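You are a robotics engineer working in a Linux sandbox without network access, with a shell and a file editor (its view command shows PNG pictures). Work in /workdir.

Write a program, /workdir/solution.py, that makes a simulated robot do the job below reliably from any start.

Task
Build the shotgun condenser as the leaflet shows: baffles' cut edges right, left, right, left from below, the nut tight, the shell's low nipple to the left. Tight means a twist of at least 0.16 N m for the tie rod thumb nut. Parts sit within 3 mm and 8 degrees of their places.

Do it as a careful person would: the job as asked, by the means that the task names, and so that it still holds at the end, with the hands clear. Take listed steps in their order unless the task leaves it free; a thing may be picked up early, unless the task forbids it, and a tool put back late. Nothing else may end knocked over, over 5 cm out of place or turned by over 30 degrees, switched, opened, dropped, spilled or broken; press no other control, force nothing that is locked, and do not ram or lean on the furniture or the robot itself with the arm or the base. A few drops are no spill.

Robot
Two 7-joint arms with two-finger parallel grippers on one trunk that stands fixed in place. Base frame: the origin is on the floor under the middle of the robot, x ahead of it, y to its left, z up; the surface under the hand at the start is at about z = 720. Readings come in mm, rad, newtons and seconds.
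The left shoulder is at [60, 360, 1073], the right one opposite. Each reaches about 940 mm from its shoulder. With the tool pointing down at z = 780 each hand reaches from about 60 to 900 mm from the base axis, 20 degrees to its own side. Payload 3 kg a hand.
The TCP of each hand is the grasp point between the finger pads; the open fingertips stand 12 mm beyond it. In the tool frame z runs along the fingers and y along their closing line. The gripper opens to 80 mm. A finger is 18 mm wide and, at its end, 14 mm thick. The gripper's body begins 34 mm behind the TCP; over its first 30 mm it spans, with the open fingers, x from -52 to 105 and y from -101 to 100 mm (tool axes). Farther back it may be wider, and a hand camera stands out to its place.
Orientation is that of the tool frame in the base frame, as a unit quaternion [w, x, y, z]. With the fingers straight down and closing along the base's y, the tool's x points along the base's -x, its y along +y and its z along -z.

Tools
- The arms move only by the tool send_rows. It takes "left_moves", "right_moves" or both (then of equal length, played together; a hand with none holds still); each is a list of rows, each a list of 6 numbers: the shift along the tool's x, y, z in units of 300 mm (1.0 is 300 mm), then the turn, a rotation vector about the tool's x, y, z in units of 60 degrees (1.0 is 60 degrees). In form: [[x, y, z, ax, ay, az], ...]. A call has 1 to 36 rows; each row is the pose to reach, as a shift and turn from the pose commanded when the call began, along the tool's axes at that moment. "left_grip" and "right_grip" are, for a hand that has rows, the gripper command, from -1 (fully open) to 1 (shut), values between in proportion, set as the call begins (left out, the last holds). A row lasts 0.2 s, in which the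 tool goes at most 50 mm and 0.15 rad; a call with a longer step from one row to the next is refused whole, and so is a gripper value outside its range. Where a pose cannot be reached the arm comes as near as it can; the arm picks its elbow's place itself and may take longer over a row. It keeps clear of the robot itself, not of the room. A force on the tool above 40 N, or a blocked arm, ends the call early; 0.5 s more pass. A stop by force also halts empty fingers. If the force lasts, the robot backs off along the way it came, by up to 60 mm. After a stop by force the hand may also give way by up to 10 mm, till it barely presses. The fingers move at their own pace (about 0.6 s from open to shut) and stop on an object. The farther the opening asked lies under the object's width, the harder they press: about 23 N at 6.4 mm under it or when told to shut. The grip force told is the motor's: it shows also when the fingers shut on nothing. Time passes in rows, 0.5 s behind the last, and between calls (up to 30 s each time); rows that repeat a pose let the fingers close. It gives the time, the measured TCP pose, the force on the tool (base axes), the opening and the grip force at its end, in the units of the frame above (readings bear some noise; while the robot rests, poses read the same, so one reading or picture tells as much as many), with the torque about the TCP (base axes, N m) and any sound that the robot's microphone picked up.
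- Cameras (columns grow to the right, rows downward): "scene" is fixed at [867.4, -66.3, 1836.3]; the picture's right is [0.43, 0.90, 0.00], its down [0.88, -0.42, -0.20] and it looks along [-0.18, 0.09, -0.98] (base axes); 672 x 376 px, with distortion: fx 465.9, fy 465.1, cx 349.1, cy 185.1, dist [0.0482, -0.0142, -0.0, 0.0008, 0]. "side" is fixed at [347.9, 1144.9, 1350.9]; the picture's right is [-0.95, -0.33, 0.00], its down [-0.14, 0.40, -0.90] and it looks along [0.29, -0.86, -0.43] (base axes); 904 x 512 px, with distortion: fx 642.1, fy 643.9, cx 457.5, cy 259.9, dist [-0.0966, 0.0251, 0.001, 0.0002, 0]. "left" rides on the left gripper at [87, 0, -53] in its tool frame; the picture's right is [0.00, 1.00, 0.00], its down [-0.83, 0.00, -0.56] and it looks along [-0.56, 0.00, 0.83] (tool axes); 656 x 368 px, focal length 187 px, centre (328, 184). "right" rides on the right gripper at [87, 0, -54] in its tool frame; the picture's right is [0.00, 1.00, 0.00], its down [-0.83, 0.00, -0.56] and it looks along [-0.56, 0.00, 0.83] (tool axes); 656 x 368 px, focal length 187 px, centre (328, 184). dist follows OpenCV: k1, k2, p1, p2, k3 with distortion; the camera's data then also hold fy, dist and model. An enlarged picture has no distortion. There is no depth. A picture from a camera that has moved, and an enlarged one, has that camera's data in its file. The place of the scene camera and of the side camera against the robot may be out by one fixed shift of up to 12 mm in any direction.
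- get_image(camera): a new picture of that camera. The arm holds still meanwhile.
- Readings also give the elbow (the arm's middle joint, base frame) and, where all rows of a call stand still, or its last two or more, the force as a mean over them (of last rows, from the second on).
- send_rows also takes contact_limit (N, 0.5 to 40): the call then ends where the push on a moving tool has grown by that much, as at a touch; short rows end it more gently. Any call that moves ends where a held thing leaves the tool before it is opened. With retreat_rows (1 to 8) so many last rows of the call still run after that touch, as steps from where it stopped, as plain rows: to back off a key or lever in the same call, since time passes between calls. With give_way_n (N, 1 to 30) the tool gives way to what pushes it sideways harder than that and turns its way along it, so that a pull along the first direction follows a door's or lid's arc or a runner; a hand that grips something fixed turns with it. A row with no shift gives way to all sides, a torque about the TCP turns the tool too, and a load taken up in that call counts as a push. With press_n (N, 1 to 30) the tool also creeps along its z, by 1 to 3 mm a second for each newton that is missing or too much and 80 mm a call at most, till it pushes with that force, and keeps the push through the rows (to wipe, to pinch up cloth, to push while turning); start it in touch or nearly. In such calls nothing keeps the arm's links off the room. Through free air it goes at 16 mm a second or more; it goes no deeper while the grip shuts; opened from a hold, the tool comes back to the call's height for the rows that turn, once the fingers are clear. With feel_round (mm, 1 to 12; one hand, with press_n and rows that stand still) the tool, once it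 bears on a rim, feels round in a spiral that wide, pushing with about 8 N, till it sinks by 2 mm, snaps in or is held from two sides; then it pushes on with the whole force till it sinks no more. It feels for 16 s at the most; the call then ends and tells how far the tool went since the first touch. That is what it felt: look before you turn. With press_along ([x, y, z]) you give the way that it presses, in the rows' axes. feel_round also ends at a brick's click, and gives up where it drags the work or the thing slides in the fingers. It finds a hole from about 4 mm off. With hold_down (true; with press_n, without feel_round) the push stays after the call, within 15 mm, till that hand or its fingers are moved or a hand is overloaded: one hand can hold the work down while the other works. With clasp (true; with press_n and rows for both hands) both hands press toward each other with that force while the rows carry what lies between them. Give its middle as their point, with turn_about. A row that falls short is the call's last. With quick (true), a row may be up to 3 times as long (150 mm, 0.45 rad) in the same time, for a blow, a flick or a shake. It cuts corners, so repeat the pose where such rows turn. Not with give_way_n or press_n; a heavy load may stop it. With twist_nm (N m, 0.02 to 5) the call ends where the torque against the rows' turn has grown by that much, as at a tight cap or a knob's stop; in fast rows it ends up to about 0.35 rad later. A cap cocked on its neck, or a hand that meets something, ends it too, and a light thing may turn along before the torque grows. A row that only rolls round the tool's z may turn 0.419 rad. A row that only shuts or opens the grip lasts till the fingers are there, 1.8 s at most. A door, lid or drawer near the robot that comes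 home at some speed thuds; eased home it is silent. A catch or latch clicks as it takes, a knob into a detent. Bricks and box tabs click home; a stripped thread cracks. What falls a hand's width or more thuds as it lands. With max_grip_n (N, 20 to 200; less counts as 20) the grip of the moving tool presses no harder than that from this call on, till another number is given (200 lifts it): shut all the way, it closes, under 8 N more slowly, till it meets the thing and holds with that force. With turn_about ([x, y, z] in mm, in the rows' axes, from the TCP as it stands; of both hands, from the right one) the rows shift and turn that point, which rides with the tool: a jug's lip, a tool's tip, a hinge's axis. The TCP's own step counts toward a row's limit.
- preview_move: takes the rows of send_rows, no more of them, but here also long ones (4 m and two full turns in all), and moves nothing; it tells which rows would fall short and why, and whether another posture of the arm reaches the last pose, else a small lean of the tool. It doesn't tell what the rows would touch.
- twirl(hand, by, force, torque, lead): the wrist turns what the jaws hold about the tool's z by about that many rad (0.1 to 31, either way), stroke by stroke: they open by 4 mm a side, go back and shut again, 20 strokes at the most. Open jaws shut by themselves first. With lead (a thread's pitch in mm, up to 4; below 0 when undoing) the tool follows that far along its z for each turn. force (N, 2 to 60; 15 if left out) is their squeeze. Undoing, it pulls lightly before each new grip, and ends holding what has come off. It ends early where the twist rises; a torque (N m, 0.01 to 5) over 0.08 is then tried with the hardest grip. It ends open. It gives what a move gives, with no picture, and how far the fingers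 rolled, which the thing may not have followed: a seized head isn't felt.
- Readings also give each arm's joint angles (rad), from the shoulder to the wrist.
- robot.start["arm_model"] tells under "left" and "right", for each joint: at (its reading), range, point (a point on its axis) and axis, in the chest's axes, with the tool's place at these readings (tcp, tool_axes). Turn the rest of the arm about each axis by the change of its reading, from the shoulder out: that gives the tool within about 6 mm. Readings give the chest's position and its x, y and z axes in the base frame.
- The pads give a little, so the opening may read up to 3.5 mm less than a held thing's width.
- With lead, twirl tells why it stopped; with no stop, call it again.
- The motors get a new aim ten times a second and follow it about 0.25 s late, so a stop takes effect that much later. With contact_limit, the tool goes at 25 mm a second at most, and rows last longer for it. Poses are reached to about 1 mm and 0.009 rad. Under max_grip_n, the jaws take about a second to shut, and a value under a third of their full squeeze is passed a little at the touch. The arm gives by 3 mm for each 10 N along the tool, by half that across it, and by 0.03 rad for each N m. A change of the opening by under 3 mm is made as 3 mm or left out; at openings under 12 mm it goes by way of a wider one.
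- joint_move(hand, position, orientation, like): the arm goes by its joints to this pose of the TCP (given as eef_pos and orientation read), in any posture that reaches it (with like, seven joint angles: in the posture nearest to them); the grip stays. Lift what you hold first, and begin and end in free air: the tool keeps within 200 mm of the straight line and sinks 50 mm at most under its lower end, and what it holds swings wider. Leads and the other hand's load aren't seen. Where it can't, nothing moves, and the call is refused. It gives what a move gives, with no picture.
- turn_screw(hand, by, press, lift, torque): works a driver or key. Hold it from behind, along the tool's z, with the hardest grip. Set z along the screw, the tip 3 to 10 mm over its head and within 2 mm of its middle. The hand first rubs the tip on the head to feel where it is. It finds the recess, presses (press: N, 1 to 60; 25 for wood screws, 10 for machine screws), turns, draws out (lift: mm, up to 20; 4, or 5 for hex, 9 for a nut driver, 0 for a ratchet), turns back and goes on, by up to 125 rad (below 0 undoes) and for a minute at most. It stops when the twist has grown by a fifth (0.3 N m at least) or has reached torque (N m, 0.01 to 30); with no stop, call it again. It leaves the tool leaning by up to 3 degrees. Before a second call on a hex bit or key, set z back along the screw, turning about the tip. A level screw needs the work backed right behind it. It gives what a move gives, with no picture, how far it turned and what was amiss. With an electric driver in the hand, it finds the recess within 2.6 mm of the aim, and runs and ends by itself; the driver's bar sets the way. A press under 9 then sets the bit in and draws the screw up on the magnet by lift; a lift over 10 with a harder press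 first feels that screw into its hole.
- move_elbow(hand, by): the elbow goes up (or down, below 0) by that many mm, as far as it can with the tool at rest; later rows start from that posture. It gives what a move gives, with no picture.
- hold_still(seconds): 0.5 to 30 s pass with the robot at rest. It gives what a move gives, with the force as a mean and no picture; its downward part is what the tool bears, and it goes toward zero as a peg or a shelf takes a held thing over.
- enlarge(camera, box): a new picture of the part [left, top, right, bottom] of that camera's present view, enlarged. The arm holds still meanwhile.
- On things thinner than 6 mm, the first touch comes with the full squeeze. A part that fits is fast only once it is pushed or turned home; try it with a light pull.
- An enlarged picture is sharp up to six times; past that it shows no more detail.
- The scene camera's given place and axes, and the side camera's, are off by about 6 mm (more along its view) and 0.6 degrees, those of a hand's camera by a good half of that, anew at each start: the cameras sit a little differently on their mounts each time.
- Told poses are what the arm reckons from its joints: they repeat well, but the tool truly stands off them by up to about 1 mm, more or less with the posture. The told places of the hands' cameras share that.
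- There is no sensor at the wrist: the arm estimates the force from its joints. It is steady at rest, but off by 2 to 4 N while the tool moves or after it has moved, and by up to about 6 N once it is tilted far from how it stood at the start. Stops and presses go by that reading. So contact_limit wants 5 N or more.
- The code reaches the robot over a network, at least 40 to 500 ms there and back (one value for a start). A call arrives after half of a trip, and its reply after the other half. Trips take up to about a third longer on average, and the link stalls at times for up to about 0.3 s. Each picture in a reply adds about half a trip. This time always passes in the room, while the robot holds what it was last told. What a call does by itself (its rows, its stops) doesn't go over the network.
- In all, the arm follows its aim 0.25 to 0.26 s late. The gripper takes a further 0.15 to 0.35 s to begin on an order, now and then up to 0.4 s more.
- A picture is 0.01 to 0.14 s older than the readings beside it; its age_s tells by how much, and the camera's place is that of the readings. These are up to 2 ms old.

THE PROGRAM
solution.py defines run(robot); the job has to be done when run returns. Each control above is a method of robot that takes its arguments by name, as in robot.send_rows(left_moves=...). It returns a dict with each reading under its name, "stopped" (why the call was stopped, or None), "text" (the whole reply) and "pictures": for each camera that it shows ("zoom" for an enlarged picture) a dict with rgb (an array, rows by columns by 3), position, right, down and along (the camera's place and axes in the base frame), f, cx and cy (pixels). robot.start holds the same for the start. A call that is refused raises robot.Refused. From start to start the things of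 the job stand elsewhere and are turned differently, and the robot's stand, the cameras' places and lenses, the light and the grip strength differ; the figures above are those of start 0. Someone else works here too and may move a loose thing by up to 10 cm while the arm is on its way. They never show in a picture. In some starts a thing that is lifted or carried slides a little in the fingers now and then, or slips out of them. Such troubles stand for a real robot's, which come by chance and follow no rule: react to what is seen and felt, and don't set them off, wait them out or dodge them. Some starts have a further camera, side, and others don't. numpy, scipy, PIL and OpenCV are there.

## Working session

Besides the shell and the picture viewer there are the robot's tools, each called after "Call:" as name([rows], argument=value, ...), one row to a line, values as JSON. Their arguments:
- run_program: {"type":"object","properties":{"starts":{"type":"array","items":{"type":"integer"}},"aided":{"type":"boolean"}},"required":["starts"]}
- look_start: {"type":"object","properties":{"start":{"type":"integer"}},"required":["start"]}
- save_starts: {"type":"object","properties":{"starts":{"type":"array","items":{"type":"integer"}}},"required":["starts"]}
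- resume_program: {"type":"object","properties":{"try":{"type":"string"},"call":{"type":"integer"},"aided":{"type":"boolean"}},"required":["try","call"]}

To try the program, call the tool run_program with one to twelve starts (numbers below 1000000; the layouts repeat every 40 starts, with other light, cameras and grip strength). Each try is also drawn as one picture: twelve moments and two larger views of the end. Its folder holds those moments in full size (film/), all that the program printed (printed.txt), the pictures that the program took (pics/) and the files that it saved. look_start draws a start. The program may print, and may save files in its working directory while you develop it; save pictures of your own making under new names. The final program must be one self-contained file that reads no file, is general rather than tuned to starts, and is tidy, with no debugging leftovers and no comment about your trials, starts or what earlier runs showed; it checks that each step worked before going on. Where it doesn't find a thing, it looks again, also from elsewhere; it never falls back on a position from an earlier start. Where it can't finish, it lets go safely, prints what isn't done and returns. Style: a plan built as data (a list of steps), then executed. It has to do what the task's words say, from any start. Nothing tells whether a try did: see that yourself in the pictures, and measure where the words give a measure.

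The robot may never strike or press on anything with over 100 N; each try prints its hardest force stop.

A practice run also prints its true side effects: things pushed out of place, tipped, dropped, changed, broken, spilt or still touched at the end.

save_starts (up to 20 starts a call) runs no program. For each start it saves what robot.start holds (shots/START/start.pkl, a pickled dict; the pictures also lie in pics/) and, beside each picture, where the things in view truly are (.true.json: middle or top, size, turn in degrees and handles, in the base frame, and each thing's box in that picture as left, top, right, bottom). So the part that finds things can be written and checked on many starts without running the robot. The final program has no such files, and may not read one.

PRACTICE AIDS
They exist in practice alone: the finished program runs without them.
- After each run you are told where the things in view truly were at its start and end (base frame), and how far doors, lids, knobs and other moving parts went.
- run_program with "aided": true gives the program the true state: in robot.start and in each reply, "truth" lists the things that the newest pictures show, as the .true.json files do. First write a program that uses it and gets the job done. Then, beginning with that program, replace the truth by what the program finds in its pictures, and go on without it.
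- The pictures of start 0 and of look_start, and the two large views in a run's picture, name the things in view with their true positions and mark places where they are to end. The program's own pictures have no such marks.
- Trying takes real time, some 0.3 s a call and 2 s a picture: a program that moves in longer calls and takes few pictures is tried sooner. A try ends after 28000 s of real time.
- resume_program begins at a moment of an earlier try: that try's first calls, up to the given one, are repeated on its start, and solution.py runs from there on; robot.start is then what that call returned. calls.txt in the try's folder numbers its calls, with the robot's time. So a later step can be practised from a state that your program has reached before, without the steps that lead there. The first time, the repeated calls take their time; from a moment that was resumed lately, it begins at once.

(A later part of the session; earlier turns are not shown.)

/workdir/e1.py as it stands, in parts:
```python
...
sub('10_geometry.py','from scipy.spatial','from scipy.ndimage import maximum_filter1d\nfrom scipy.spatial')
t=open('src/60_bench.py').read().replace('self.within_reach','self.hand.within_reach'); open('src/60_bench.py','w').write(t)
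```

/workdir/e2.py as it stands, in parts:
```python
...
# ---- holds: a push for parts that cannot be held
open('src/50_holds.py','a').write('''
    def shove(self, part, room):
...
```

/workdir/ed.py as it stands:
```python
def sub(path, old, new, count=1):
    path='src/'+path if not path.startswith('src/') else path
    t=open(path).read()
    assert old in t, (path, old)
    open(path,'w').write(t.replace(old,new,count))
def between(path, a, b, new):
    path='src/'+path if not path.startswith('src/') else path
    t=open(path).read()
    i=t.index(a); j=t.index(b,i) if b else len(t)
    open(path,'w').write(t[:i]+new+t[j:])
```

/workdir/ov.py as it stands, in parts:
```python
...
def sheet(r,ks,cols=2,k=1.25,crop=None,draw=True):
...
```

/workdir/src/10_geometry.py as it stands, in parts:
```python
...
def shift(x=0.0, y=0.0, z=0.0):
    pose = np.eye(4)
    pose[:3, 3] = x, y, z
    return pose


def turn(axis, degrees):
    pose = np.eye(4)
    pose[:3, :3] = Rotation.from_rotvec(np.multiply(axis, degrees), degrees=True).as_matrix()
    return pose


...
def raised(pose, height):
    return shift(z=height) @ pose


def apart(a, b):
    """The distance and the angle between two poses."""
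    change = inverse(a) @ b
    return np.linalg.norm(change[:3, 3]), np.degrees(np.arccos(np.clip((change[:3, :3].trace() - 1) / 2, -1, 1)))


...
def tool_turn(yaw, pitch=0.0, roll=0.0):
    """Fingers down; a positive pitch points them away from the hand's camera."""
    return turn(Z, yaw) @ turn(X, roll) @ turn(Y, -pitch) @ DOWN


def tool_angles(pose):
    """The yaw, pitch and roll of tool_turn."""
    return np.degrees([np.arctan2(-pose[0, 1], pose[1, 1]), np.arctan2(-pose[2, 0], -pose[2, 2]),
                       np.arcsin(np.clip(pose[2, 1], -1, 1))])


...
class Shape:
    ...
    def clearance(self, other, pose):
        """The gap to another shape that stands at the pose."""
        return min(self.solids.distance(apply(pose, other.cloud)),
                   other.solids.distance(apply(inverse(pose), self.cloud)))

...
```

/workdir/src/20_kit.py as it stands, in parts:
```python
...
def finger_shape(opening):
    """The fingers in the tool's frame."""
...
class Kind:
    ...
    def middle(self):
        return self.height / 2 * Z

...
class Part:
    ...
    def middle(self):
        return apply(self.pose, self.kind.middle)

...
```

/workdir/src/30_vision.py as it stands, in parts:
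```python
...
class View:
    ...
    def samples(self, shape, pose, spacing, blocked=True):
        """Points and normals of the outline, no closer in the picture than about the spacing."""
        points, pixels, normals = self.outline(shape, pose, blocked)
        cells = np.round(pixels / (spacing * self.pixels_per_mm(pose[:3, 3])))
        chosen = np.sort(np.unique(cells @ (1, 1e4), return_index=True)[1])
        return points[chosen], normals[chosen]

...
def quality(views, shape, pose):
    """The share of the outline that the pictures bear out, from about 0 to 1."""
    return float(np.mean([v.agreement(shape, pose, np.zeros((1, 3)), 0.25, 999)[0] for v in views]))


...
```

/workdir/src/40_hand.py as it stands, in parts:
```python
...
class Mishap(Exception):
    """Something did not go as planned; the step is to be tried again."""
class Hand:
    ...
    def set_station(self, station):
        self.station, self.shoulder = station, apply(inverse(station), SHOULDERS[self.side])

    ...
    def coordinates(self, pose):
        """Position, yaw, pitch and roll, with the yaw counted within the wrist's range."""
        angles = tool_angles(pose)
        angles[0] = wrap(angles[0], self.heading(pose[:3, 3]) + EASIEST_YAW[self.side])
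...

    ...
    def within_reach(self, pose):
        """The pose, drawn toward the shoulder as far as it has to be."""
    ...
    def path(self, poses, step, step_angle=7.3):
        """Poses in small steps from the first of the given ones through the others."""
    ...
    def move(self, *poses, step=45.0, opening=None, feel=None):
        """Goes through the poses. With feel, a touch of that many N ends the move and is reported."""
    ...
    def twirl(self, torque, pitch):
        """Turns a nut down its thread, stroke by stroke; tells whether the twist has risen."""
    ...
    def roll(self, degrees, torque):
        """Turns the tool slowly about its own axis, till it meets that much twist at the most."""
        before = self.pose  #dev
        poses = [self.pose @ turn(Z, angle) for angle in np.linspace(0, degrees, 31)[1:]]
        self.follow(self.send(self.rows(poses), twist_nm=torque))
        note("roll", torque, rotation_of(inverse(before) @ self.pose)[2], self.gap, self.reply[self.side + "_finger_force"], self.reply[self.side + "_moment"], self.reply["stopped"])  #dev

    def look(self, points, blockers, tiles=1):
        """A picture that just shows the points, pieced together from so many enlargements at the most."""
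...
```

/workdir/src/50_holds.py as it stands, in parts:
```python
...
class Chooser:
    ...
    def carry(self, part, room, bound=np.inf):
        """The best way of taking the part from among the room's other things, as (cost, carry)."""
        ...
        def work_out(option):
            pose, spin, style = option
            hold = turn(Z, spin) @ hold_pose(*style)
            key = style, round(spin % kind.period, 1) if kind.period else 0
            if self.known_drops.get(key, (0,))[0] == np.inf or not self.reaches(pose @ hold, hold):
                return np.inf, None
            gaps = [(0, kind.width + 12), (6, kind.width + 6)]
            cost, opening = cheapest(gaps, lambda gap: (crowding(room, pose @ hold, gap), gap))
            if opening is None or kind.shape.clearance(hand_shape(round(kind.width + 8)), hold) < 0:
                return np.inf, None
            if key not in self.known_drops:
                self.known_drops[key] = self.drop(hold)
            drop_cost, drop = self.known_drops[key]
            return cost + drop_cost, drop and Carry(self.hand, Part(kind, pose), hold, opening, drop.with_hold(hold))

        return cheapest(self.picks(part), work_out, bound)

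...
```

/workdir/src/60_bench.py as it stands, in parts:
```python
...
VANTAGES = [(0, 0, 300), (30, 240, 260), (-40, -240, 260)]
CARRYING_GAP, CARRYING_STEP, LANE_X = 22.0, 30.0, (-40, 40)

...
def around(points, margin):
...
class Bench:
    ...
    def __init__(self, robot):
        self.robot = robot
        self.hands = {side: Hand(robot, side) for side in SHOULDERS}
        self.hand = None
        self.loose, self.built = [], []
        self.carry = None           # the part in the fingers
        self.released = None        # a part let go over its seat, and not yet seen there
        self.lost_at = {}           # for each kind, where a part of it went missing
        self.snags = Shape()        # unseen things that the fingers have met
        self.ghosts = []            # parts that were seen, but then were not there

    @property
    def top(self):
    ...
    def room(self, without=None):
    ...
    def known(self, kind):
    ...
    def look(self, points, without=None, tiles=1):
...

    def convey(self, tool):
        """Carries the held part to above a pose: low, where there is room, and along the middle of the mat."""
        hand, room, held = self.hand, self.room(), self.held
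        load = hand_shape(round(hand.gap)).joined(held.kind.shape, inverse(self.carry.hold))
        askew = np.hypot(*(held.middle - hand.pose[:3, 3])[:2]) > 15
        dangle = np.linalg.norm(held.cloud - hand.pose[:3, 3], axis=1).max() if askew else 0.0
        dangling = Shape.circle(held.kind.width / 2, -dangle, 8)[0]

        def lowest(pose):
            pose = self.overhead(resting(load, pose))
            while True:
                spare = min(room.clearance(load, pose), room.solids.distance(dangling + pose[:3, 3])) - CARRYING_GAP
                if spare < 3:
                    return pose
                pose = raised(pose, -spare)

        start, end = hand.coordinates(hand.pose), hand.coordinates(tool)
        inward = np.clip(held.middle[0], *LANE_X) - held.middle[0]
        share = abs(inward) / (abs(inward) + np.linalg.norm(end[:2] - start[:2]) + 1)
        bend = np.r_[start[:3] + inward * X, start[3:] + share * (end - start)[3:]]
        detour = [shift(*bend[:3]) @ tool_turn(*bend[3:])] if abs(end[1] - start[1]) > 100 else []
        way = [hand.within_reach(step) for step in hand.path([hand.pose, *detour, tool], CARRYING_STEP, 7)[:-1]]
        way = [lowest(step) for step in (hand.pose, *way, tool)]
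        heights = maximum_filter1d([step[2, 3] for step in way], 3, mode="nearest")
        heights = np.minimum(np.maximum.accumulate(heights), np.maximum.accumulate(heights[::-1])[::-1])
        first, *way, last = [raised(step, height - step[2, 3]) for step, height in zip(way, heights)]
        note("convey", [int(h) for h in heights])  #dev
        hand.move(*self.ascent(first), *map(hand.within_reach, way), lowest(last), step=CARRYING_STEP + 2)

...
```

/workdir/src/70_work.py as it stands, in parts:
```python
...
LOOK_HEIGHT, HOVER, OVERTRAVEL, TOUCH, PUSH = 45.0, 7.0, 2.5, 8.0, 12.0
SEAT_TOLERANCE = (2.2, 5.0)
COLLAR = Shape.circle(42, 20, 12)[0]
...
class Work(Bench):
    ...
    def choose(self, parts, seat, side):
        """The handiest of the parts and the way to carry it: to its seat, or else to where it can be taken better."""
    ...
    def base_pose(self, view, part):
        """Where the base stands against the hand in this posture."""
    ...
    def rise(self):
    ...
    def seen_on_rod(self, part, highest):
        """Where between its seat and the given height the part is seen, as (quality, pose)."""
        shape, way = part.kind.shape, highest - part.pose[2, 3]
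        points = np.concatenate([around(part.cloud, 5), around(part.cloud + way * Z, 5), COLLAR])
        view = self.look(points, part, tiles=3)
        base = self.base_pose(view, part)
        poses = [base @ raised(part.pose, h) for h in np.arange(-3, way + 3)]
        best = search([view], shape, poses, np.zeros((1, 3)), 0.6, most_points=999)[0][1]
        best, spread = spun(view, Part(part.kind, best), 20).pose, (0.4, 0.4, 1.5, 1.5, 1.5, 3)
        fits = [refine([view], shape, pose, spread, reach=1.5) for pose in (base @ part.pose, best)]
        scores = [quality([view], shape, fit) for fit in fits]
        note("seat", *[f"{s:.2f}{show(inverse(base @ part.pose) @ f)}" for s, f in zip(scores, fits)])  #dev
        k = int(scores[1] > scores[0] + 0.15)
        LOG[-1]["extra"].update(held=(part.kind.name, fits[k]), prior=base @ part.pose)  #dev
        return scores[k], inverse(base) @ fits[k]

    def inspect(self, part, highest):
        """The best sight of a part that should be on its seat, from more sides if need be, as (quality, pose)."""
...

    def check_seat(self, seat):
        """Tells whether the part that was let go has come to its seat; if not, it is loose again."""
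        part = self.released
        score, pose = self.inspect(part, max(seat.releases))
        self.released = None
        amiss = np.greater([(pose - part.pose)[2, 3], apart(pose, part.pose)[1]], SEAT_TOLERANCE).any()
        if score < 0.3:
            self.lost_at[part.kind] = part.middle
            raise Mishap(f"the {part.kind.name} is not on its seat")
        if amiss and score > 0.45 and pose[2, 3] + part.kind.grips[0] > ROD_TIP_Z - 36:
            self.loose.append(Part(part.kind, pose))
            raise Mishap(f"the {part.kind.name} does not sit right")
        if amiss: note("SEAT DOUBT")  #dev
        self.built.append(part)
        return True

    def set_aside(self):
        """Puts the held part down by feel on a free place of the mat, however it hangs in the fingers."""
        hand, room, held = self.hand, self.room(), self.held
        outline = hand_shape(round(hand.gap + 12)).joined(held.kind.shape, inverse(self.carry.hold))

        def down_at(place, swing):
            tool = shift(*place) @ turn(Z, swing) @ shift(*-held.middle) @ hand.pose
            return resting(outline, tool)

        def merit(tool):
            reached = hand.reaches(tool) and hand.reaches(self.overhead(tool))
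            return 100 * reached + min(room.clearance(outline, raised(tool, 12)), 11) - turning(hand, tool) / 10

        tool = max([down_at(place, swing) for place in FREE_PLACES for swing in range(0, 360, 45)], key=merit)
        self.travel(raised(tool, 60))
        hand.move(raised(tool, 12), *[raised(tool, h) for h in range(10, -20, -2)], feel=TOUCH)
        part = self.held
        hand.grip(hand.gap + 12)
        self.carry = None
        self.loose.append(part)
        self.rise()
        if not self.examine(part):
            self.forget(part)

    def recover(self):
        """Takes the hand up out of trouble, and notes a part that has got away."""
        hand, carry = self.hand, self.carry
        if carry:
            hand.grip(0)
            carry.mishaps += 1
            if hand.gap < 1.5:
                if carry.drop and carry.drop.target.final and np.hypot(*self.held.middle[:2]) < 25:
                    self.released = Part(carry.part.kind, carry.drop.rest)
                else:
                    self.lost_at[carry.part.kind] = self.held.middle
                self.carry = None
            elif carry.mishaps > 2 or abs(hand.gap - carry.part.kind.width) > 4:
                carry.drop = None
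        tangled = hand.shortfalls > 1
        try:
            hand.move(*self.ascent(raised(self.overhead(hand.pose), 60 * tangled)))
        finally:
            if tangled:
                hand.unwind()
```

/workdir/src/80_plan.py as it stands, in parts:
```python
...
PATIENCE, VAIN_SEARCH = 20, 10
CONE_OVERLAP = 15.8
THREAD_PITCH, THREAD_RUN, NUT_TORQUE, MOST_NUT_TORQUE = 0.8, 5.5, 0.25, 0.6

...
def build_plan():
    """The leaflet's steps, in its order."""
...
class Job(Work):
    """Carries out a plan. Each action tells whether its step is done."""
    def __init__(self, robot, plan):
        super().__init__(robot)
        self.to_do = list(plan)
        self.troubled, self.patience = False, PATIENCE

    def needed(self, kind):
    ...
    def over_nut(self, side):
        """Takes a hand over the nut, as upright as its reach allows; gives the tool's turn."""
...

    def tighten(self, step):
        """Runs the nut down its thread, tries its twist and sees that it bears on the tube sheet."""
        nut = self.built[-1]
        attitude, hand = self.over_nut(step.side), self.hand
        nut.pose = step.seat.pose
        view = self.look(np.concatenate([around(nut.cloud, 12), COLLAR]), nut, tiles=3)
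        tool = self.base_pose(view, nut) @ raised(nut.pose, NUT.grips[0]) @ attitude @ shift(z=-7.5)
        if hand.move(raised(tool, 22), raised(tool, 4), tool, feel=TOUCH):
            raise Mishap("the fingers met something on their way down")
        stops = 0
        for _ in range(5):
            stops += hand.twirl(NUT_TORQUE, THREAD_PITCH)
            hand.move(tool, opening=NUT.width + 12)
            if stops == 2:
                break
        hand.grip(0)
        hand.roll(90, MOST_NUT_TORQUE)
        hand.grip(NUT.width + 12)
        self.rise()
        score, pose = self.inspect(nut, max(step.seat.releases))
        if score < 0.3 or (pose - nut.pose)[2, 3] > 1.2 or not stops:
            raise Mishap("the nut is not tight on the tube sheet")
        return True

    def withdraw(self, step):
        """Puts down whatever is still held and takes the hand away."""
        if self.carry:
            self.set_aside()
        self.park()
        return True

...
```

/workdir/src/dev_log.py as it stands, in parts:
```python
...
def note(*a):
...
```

Call:
resume_program(try="016_start4", call=357)

```text
start 4: the program ran to its end; ended at 788 s after 79 calls; force stops 0; side effects: none; picture: runs/017_start4/film.png
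truly, at the start (base frame, mm): vapour tube middle [715.0, 315.0, 783.0], turned -90.0 degrees; vapour tube middle [715.0, 255.0, 783.0], turned -90.0 degrees; vapour tube middle [715.0, 195.0, 783.0], turned -90.0 degrees; vapour tube middle [715.0, 135.0, 783.0], turned -90.0 degrees; brass spacer middle [564.0, 384.0, 727.0], turned 3.0 degrees; cut baffle middle [635.0, 336.0, 745.0], turned -90.0 degrees; brass spacer middle [564.0, 299.0, 739.0], turned -84.0 degrees; cut baffle middle [635.0, 245.0, 745.0], turned 90.0 degrees; brass spacer middle [494.0, 340.0, 739.0], turned 47.0 degrees; cut baffle middle [635.0, 176.0, 745.0], turned -90.0 degrees; brass spacer middle [596.0, 132.0, 739.0], turned 117.0 degrees; cut baffle middle [635.0, 85.0, 745.0], turned 90.0 degrees; brass spacer middle [543.0, -65.0, 739.0], turned 150.0 degrees; brass tube sheet middle [575.0, -235.0, 747.0], turned -90.0 degrees; condenser shell middle [844.0, -288.0, 747.0], turned 87.0 degrees; inlet cone middle [722.0, -420.0, 766.0], turned -95.0 degrees
truly, at the end (base frame, mm): vapour tube middle [624.0, -56.0, 819.0], turned -60.0 degrees; vapour tube middle [624.0, -34.0, 820.0], turned -123.0 degrees; vapour tube middle [646.0, -34.0, 820.0], turned 165.0 degrees; vapour tube middle [646.0, -56.0, 819.0], turned -135.0 degrees; brass spacer middle [635.0, -45.0, 857.0], turned -158.0 degrees; cut baffle middle [635.0, -39.0, 831.0], turned -91.0 degrees; brass spacer middle [635.0, -45.0, 822.0], turned -39.0 degrees; cut baffle middle [635.0, -50.0, 848.0], turned 89.0 degrees; brass spacer middle [635.0, -45.0, 805.0], turned 61.0 degrees; cut baffle middle [635.0, -39.0, 796.0], turned -90.0 degrees; brass spacer middle [635.0, -45.0, 787.0], turned 160.0 degrees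; cut baffle middle [635.0, -50.0, 814.0], turned 90.0 degrees; brass spacer middle [635.0, -45.0, 840.0], turned 150.0 degrees; brass tube sheet middle [636.0, -45.0, 868.0], turned -91.0 degrees; condenser shell middle [844.0, -288.0, 747.0], turned 87.0 degrees; inlet cone middle [722.0, -420.0, 766.0], turned -95.0 degrees
0 30 shut (array([0.15, 0.09, 0.1 ]), 22.2, 21.3) rolled [-0.02 -0.25  0.05] (array([ 0.01, -0.23, -0.04]), 22.2, 21.3) [-0.03 -0.27 -0.03] open [-0.02 -0.23 -0.07] diff 0.03
1 30 shut (array([ 0.04, -0.03,  0.09]), 22.2, 21.5) rolled [0.08 0.03 0.24] (array([0.05, 0.  , 0.17]), 22.2, 21.2) [0.04 0.01 0.14] open [0.04 0.05 0.12] diff 0.05
2 12 shut (array([ 0.1 , -0.17, -0.11]), 22.2, 21.3) rolled [ 0.12 -0.02  0.09] (array([ 0.04, -0.06,  0.05]), 21.9, 21.5) [ 0.09 -0.05  0.03] open [ 0.09 -0.02 -0.03] diff 0.08
3 12 shut (array([0.06, 0.  , 0.02]), 22.2, 21.4) rolled [ 0.16  0.05 -0.08] (array([ 0.12,  0.05, -0.05]), 21.9, 21.2) [ 0.18  0.05 -0.13] open [ 0.15  0.05 -0.16] diff 0.11
4 60 shut (array([ 0.19, -0.06,  0.08]), 22.2, 20.9) rolled [ 0.06 -0.01  0.05] (array([ 0.18, -0.07,  0.01]), 22.2, 21.4) [ 0.09 -0.03 -0.01] open [ 0.17 -0.03 -0.04] diff 0.05
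5 60 shut (array([0.08, 0.03, 0.07]), 22.2, 21.3) rolled [0.07 0.01 0.17] (array([0.08, 0.05, 0.08]), 22.2, 20.6) [0.02 0.12 0.05] open [0.03 0.06 0.02] diff 0.06
6 6 shut (array([ 0.13, -0.07,  0.17]), 22.2, 20.9) rolled [-0.07 -0.06  0.02] (array([-0.04, -0.06,  0.  ]), 22.0, 21.2) [-0.04 -0.05 -0.01] open [-0.05 -0.06 -0.05] diff 0.05
7 6 shut (array([ 0.08, -0.19, -0.04]), 22.2, 21.4) rolled [-0.01 -0.32  0.08] (array([-0.05, -0.32,  0.05]), 22.0, 20.9) [-0.04 -0.3   0.05] open [ 0.   -0.28 -0.02] diff 0.07
free (array([ 0.13, -0.07,  0.07]), 35.1, 0.0) (array([ 0.11, -0.07,  0.08]), 45.0, 0.1)
free (array([ 0.33, -0.26, -0.01]), 35.1, 0.1) (array([ 0.34, -0.27, -0.01]), 45.0, 0.1)
free (array([ 0.08, -0.07, -0.04]), 35.1, 0.1) (array([ 0.09, -0.07, -0.02]), 45.0, 0.1)
```

```bash
cd /workdir && cat > solution.py <<'EOF'
import numpy as np
from scipy.spatial.transform import Rotation as R
def run(robot):
    def roll(deg, n): return [[0, 0, 0, 0, 0, a / 60] for a in np.linspace(0, deg, n + 1)[1:]]
    def told(r): return [l for l in r["text"].splitlines() if not l.startswith(("left", "right", "chest", "clock", "stops so far"))]
    def rot(r): w, *v = r["right_orientation"]; return R.from_quat([*v, w])
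    still = [[0.0] * 6]
    r0 = rot(robot.start)
    def back(r):
        a = np.degrees((rot(r).inv() * r0).as_rotvec()[2])
        return robot.send_rows(right_moves=roll(a, int(abs(a) / 20) + 1), right_grip=1 - 2 * 35 / 80)
    for k in range(8):
        r = robot.twirl(hand="right", by=6, force=(15, 60)[k % 2], torque=2.0)
        print(k, told(r), r["right_moment"], r["right_finger_gap"])
        back(r)
    for grip in (1, 1 - 2 * 35 / 80):
        for limit in (0.1, 0.15, 0.2, 0.25, 0.3, 0.35, 0.4, 0.5):
            out = []
            for k in range(6):
                robot.send_rows(right_moves=still, right_grip=grip)
                r = robot.send_rows(right_moves=roll(30, 10), twist_nm=limit)
                out.append(int(np.degrees((r0.inv() * rot(r)).as_rotvec()[2])) if r["stopped"] else None)
                r = robot.send_rows(right_moves=still, right_grip=1 - 2 * 35 / 80)
                back(r)
            print("shut" if grip == 1 else "open", limit, out)
EOF
```

```text
(no output)
```

Call:
resume_program(try="016_start4", call=357)

```text
start 4: the program ran to its end; ended at 1446 s after 400 calls; force stops 0; side effects: none; picture: runs/018_start4/film.png
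truly, at the start (base frame, mm): vapour tube middle [715.0, 315.0, 783.0], turned -90.0 degrees; vapour tube middle [715.0, 255.0, 783.0], turned -90.0 degrees; vapour tube middle [715.0, 195.0, 783.0], turned -90.0 degrees; vapour tube middle [715.0, 135.0, 783.0], turned -90.0 degrees; brass spacer middle [564.0, 384.0, 727.0], turned 3.0 degrees; cut baffle middle [635.0, 336.0, 745.0], turned -90.0 degrees; brass spacer middle [564.0, 299.0, 739.0], turned -84.0 degrees; cut baffle middle [635.0, 245.0, 745.0], turned 90.0 degrees; brass spacer middle [494.0, 340.0, 739.0], turned 47.0 degrees; cut baffle middle [635.0, 176.0, 745.0], turned -90.0 degrees; brass spacer middle [596.0, 132.0, 739.0], turned 117.0 degrees; cut baffle middle [635.0, 85.0, 745.0], turned 90.0 degrees; brass spacer middle [543.0, -65.0, 739.0], turned 150.0 degrees; brass tube sheet middle [575.0, -235.0, 747.0], turned -90.0 degrees; condenser shell middle [844.0, -288.0, 747.0], turned 87.0 degrees; inlet cone middle [722.0, -420.0, 766.0], turned -95.0 degrees
truly, at the end (base frame, mm): vapour tube middle [624.0, -56.0, 820.0], turned -60.0 degrees; vapour tube middle [624.0, -34.0, 820.0], turned -124.0 degrees; vapour tube middle [646.0, -34.0, 820.0], turned 169.0 degrees; vapour tube middle [646.0, -56.0, 820.0], turned -135.0 degrees; cut baffle middle [635.0, -39.0, 831.0], turned -92.0 degrees; cut baffle middle [635.0, -50.0, 848.0], turned 87.0 degrees; cut baffle middle [635.0, -39.0, 796.0], turned -90.0 degrees; cut baffle middle [635.0, -50.0, 814.0], turned 89.0 degrees; brass tube sheet middle [635.0, -45.0, 868.0], turned -94.0 degrees; condenser shell middle [844.0, -288.0, 747.0], turned 87.0 degrees; inlet cone middle [722.0, -420.0, 766.0], turned -95.0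 degrees; tie rod thumb nut middle [635.0, -45.0, 878.0], turned 100.0 degrees; condenser foot middle [635.0, -45.0, 808.0], turned -90.0 degrees; condenser kit board middle [615.0, -45.0, 737.0], turned -90.0 degrees; yellow polishing cloth middle [920.0, -134.0, 738.0], its own corners [[892.0, -122.0, 721.0], [877.0, -229.0, 732.0], [927.0, -205.0, 721.0], [1011.0, -14.0, 721.0]], 31% lying open
0 ['fingers rolled: 6.004', 'strokes: 4'] [0.01, 0.03, -0.04] 35.0
1 ['fingers rolled: 6.004', 'strokes: 4'] [0.06, -0.13, 0.09] 35.0
2 ['fingers rolled: 2.496', 'strokes: 4', 'stopped: it turns too hard, or the strokes slip, at about 0.28 N m'] [-0.11, -0.07, -0.11] 35.1
3 ['fingers rolled: 6.004', 'strokes: 4'] [0.16, 0.01, -0.11] 35.7
4 ['fingers rolled: 6.004', 'strokes: 4'] [0.02, 0.14, 0.05] 34.8
5 ['fingers rolled: 6.004', 'strokes: 4'] [0.14, 0.08, 0.0] 34.8
6 ['fingers rolled: 6.004', 'strokes: 8'] [0.2, -0.19, -0.03] 34.8
7 ['fingers rolled: 6.004', 'strokes: 4'] [0.16, -0.03, 0.07] 34.8
shut 0.1 [0, 0, 0, 29, 0, 0]
shut 0.15 [0, 0, 0, 0, 0, 0]
shut 0.2 [22, 0, 1, 1, 1, 3]
shut 0.25 [None, None, None, None, 29, None]
shut 0.3 [None, 2, None, None, 5, None]
shut 0.35 [None, None, None, None, None, 2]
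shut 0.4 [None, None, None, None, None, 8]
shut 0.5 [None, None, None, None, None, None]
open 0.1 [30, None, None, 9, None, None]
open 0.15 [26, None, None, None, None, 9]
open 0.2 [None, None, None, None, None, None]
open 0.25 [None, None, None, None, None, None]
open 0.3 [None, None, None, None, None, None]
open 0.35 [None, None, None, None, None, None]
open 0.4 [None, None, None, None, None, None]
open 0.5 [None, None, None, None, None, None]
```

```bash
cd /workdir && cat ed.py && cat > p2.py <<'EOF'
from ed import *
# seat checks
sub('src/70_work.py','''        scores = [quality([view], shape, fit) for fit in fits]
''','''        scores = [quality([view], shape, fit) * min(1.0, len(view.samples(shape, fit, 0.25)[0]) / 22) for fit in fits]
''')
between('src/70_work.py','''    def check_seat(self, seat):''','''    def set_aside(self):''','''    def check_seat(self, seat):
        """Tells whether the part that was let go, or has slipped, has come to its seat; if not, it is loose again."""
        part = self.released
        score, pose = self.inspect(part, max(seat.releases))
        self.released = None
        if score < (0.5 if part.kind in self.lost_at else 0.35):
            self.lost_at[part.kind] = part.middle
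            raise Mishap(f"the {part.kind.name} is not on its seat")
        height = (pose - part.pose)[2, 3]
        if height < -SEAT_TOLERANCE[0] and score > 0.6:
            self.patience = 0
            raise Mishap(f"something is missing under the {part.kind.name}")
        amiss = np.greater([height, apart(pose, part.pose)[1]], SEAT_TOLERANCE).any()
        if amiss and score > 0.45 and pose[2, 3] + part.kind.grips[0] > ROD_TIP_Z - 36:
            self.loose.append(Part(part.kind, pose))
            raise Mishap(f"the {part.kind.name} does not sit right")
        if amiss: note("SEAT DOUBT")  #dev
        self.built.append(part)
        return True

''')
sub('src/70_work.py','''                    self.released = Part(carry.part.kind, carry.drop.rest)
                else:
                    self.lost_at[carry.part.kind] = self.held.middle
                self.carry = None
''','''                    self.released = Part(carry.part.kind, carry.drop.rest)
                self.lost_at[carry.part.kind] = self.held.middle
                self.carry = None
''')
sub('src/60_bench.py','''        self.ghosts = []            # parts that were seen, but then were not there
''','''        self.ghosts = []            # parts that were seen, but then were not there
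        self.patience = 0           # the tries left for the present step
''')
sub('src/80_plan.py','''        self.to_do = list(plan)
        self.troubled, self.patience = False, PATIENCE
''','''        self.to_do, self.troubled = list(plan), False
''')
# lane
sub('src/60_bench.py','''    def convey(self, tool):
        """Carries the held part to above a pose: low, where there is room, and along the middle of the mat."""
''','''    def lane(self, tool):
        """The bends of a way to a pose that runs along the middle of the mat, beside the loose parts, not over them."""
        hand, (x0, y0, _) = self.hand, self.held.middle
        start, end = hand.coordinates(hand.pose), hand.coordinates(tool)
        run = end[1] - start[1]
        if abs(run) < LANE_END:
            return []
        x, y, _ = np.concatenate([part.cloud for part in self.loose] + [np.zeros((0, 3))]).T
        passed, nearest = x[(y - y0) * (y - y0 - run) < 0], np.clip(x0, *LANE_X)

        def merit(lane):
            return min(np.abs(passed - lane).min(initial=99) - self.held.kind.width / 2, 0) - abs(lane - nearest) / 20

        aside, along = max([nearest, *range(-50, 51, 10)], key=merit) - x0, run - np.copysign(LANE_END, run)
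        shares = np.array([abs(aside), abs(aside) + abs(along)]) / (abs(aside) + abs(run))
        return [shift(*start[:3] + (aside, ahead, 0)) @ tool_turn(*(start + share * (end - start))[3:])
                for ahead, share in zip((0, along), shares)]

    def convey(self, tool):
        """Carries the held part to above a pose, low where there is room."""
''')
between('src/60_bench.py','''        start, end = hand.coordinates(hand.pose), hand.coordinates(tool)
        inward =''','''        way = [lowest(step) for step in (hand.pose''','''        way = hand.path([hand.pose, *self.lane(tool), tool], CARRYING_STEP, 7)
        way = [hand.within_reach(step) for step in way[:-1]]
''')
sub('src/60_bench.py','CARRYING_GAP, CARRYING_STEP, LANE_X = 22.0, 30.0, (-40, 40)','CARRYING_GAP, CARRYING_STEP, LANE_X, LANE_END = 22.0, 30.0, (-40, 40), 100.0')
# pinch
sub('src/50_holds.py','''            if key not in self.known_drops:
                self.known_drops[key] = self.drop(hold)
            drop_cost, drop = self.known_drops[key]
''','''            if key not in self.known_drops:
                self.known_drops[key] = self.drop(hold)
            drop_cost, drop = self.known_drops[key]
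            pinches_more = room.clearance(finger_shape(round(kind.width - 3)), pose @ hold) < 0
            cost += 50 * pinches_more
''')
# tightening
sub('src/40_hand.py','''        """Turns the tool slowly about its own axis, till it meets that much twist at the most."""
        before = self.pose  #dev
        poses = [self.pose @ turn(Z, angle) for angle in np.linspace(0, degrees, 31)[1:]]
''','''        """Turns the tool slowly about its own axis; tells whether that much twist has stopped it."""
        before = self.pose  #dev
        poses = [self.pose @ turn(Z, angle) for angle in range(3, degrees + 1, 3)]
''')
sub('src/40_hand.py','''self.reply[self.side + "_moment"], self.reply["stopped"])  #dev
''','''self.reply[self.side + "_moment"], self.reply["stopped"])  #dev
        return "torque" in (self.reply["stopped"] or "")
''')
between('src/80_plan.py','''    def tighten(self, step):''','''    def withdraw(self, step):''','''    def wrench(self):
        """Turns the nut on with the hardest grip; tells whether it has held against the twist that counts as tight."""
        hand = self.hand
        hand.grip(0)
        held = hand.roll(12, TIGHT_TORQUE)
        hand.roll(75, MOST_NUT_TORQUE)
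        hand.grip(NUT.width + 12)
        return held

    def tighten(self, step):
        """Runs the nut down its thread, tries its twist and sees that it bears on the tube sheet."""
        nut = self.built[-1]
        attitude, hand = self.over_nut(step.side), self.hand
        nut.pose = step.seat.pose
        view = self.look(np.concatenate([around(nut.cloud, 12), COLLAR]), nut, tiles=3)
        tool = self.base_pose(view, nut) @ raised(nut.pose, NUT.grips[0]) @ attitude @ shift(z=-7.5)
        if hand.move(raised(tool, 22), raised(tool, 4), tool, feel=TOUCH):
            raise Mishap("the fingers met something on their way down")
        for runs in range(1, 7):
            stopped = hand.twirl(NUT_TORQUE, THREAD_PITCH)
            hand.move(tool, opening=NUT.width + 12)
            if (stopped or runs > 2) and self.wrench():
                break
            hand.move(tool)
        else:
            raise Mishap("the nut does not get tight")
        self.rise()
        score, pose = self.inspect(nut, max(step.seat.releases))
        if score < 0.35 or (pose - nut.pose)[2, 3] > 1.2:
            raise Mishap("the nut does not bear on the tube sheet")
        return True

''')
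sub('src/80_plan.py','THREAD_PITCH, THREAD_RUN, NUT_TORQUE, MOST_NUT_TORQUE = 0.8, 5.5, 0.25, 0.6','THREAD_PITCH, THREAD_RUN = 0.8, 5.5\nTIGHT_TORQUE, NUT_TORQUE, MOST_NUT_TORQUE = 0.18, 0.25, 0.6')
EOF
python3 p2.py && diff -r bak/src_016 src | grep -c '^[<>]'; grep -h 'STOP send_rows' runs/013*/notes.txt | sed 's/.*STOP//' | sed 's/row [0-9]*//' | sort | uniq -c; grep -h ' roll ' runs/013*/notes.txt | grep stopped | head -1
```

```text
def sub(path, old, new, count=1):
    path='src/'+path if not path.startswith('src/') else path
    t=open(path).read()
    assert old in t, (path, old)
    open(path,'w').write(t.replace(old,new,count))
def between(path, a, b, new):
    path='src/'+path if not path.startswith('src/') else path
    t=open(path).read()
    i=t.index(a); j=t.index(b,i) if b else len(t)
    open(path,'w').write(t[:i]+new+t[j:])
85
      6  send_rows stopped in  (left hand): the force on the tool changed by as muc
      6  send_rows stopped in  (left hand): the force on the tool changed by as much
      1  send_rows stopped in  (left hand): the force on the tool passed its limit a
      3  send_rows stopped in  (left hand): the held thing left the tool; the comma
      6  send_rows stopped in  (left hand): the held thing left the tool; the comman
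      2  send_rows stopped in  (left hand): the torque grew by the amount asked; the
      2  send_rows stopped in  (right hand): it sank and bears again, or is held fro
      1  send_rows stopped in  (right hand): the force on the tool changed by as mu
      2  send_rows stopped in  (right hand): the force on the tool changed by as muc
      6  send_rows stopped in  (right hand): the held thing left the tool; the comm
      2  send_rows stopped in  (right hand): the held thing left the tool; the comma
      5  send_rows stopped in  (right hand): the torque grew by the amount asked; t
     11  send_rows stopped in  (right hand): the torque grew by the amount asked; th
 717.9 c405 p126 roll 0.16 0.22 21.9 22.5 [-0.08, -0.15, 0.13] stopped in row 3 (right hand): the torque grew by the amount asked; the commanded pose is now the measured one
```

```bash
cd /workdir && cat > p2.py <<'EOF'
from ed import *
sub('src/80_plan.py','''    def wrench(self):''','''    def wrench(self, tool):''')
sub('src/80_plan.py','''        hand.grip(NUT.width + 12)
        return held
''','''        hand.grip(NUT.width + 12)
        hand.move(tool)
        return held
''')
sub('src/80_plan.py','''            if (stopped or runs > 2) and self.wrench():
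                break
            hand.move(tool)
''','''            if (stopped or runs > 2) and self.wrench(tool):
                break
''')
EOF
python3 p2.py; cat build.py lint.py; python3 build.py final && python3 lint.py; cat > t46.py <<'EOF'
from dev import *
import types
class R: pass
st=pickle.load(open('shots/7/start.pkl','rb'))
r=R(); r.start=st; r.Refused=Exception
S=pickle.load(open('runs/016_start7/states.pkl','rb'))
KINDS={k.name:k for k in (TUBE,SPACER,BAFFLE,SHEET,NUT,SHELL,CONE)}
plan=build_plan()
for c,s in S.items():
    step=[p for p in plan if p.name==s['step']][0]
    if step.kind is None or step.name in('tube 2','tube 3','spacer 4','baffle 4, cut edge left'): continue
    job=Job(r,plan)
    for k,h in s['hands'].items():
        job.hands[k].set_station(h['station']); job.hands[k].mount=h['mount']
    job.loose=[Part(KINDS[n],p) for n,p in s['loose']]; job.built=[Part(KINDS[n],p) for n,p in s['built']]
    t=time.time()
    import builtins; builtins.note_choice=lambda *a:None
    part,carry=job.choose(job.known(step.kind),step.seat,step.side)
    job.hand=carry.hand; job.carry=carry; job.loose.remove(part); job.hand.aim=job.hand.station@carry.pick
    b=job.lane(carry.drop.tool)
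    print(step.name,round(time.time()-t,1),part.middle.round(),tool_angles(carry.pick).round(),tool_angles(carry.drop.tool).round(),carry.hold[:3,3].round(1),[ (p[:2,3].round(),tool_angles(p).round()[0]) for p in b])
EOF
python3 t46.py
```

```text
import sys,glob,re,pickle
parts=sorted(glob.glob('src/[0-9]*.py'))
text='\n'.join(open(p).read().rstrip('\n')+'\n\n' for p in parts).rstrip('\n')+'\n'
if sys.argv[1:]==['final']:
    text=''.join(l for l in text.splitlines(True) if not l.rstrip().endswith('#dev'))
else:
    keys={}
    for a in sys.argv[1:]:
        if a.startswith('seed='): keys['seed']=int(a[5:])
        elif '=' in a:
            n,v=a.split('='); keys[n]=[]
            for s in v.split(','):
                st=pickle.load(open(f'shots/{s}/start.pkl','rb')); keys[n].append([round(float(x)) for x in list(st['left_eef_pos'])+list(st['right_eef_pos'])])
    text+=f'\nKEYS = {keys!r}\n'
    for n in ['dev_log']+[a for a in sys.argv[1:] if '=' not in a]: text+='\n'+open(f'src/{n}.py').read()
open('solution.py','w').write(text); compile(text,'solution.py','exec'); print(len(text.splitlines()),'lines')
import symtable,builtins,sys,re
src=open('solution.py').read(); top=symtable.symtable(src,'solution.py','exec')
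defined={s.get_name() for s in top.get_symbols() if s.is_assigned() or s.is_imported() or s.is_namespace()}|set(dir(builtins))
def walk(t):
    for s in t.get_symbols():
        if s.is_global() and s.is_referenced() and s.get_name() not in defined: print('undefined',t.get_name(),s.get_name())
    for c in t.get_children(): walk(c)
walk(top)
for n in sorted(defined-set(dir(builtins)))+re.findall(r'    def (\w+)',src):
    if len(re.findall(r'\b'+n+r'\b',src))<2 and not n.startswith('_'): print('unused',n)
for k,l in enumerate(src.splitlines(),1):
    if len(l)>120 and '#dev' not in l and 'KEYS' not in src[:src.index(l)]: print('long',k,len(l))
2055 lines
undefined top self
undefined top part
tube 1 4.5 [ 80. 299.  52.] [-15.   0.  -0.] [-120.   -0.    0.] [  0.   0. 101.] [(array([ 40., 299.]), np.float64(-28.0)), (array([ 40., 111.]), np.float64(-88.0))]
tube 4 1.4 [ 80. 239.  52.] [-15.   0.  -0.] [-45.  -0.   0.] [ -2.9   0.8 101. ] [(array([ 37., 240.]), np.float64(-19.0)), (array([ 37., 113.]), np.float64(-34.0))]
spacer 1 3.5 [-80. 213.   8.] [-30.   0.   0.] [-0. -0.  0.] [ 0.  0. 17.] [(array([-40., 213.]), np.float64(-25.0)), (array([-40., 100.]), np.float64(-12.0))]
baffle 1, cut edge right 4.4 [  0. 214.  13.] [-90.   0.   0.] [-90.  -0.   0.] [0. 0. 5.] [(array([ 50., 214.]), np.float64(-90.0)), (array([ 50., 100.]), np.float64(-90.0))]
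spacer 2 2.9 [ 63. 418.   8.] [-15.   0.   0.] [ 0. -0.  0.] [ 0.  0. 17.] [(array([ 40., 418.]), np.float64(-14.0)), (array([ 40., 100.]), np.float64(-3.0))]
baffle 2, cut edge left 5.2 [  0. 294.  13.] [-75.   0.  -0.] [-75.  -0.   0.] [0. 0. 5.] [(array([ 50., 294.]), np.float64(-75.0)), (array([ 50., 100.]), np.float64(-75.0))]
spacer 3 2.4 [-74. 175.   8.] [-105.    0.    0.] [ 0. -0.  0.] [ 0.  0. 17.] [(array([-40., 175.]), np.float64(-88.0)), (array([-40., 100.]), np.float64(-50.0))]
baffle 3, cut edge right 0.1 [  1. 132.  21.] [-90.  16.  -0.] [-90.  -0.   0.] [0. 0. 5.] [(array([ 20., 133.]), np.float64(-90.0)), (array([ 20., 100.]), np.float64(-90.0))]
```

```bash
cd /workdir && python3 build.py inject=2,7,9,13 seed=4 && rm -rf bak/src_019 && cp -r src bak/src_019
```

```text
2172 lines
```

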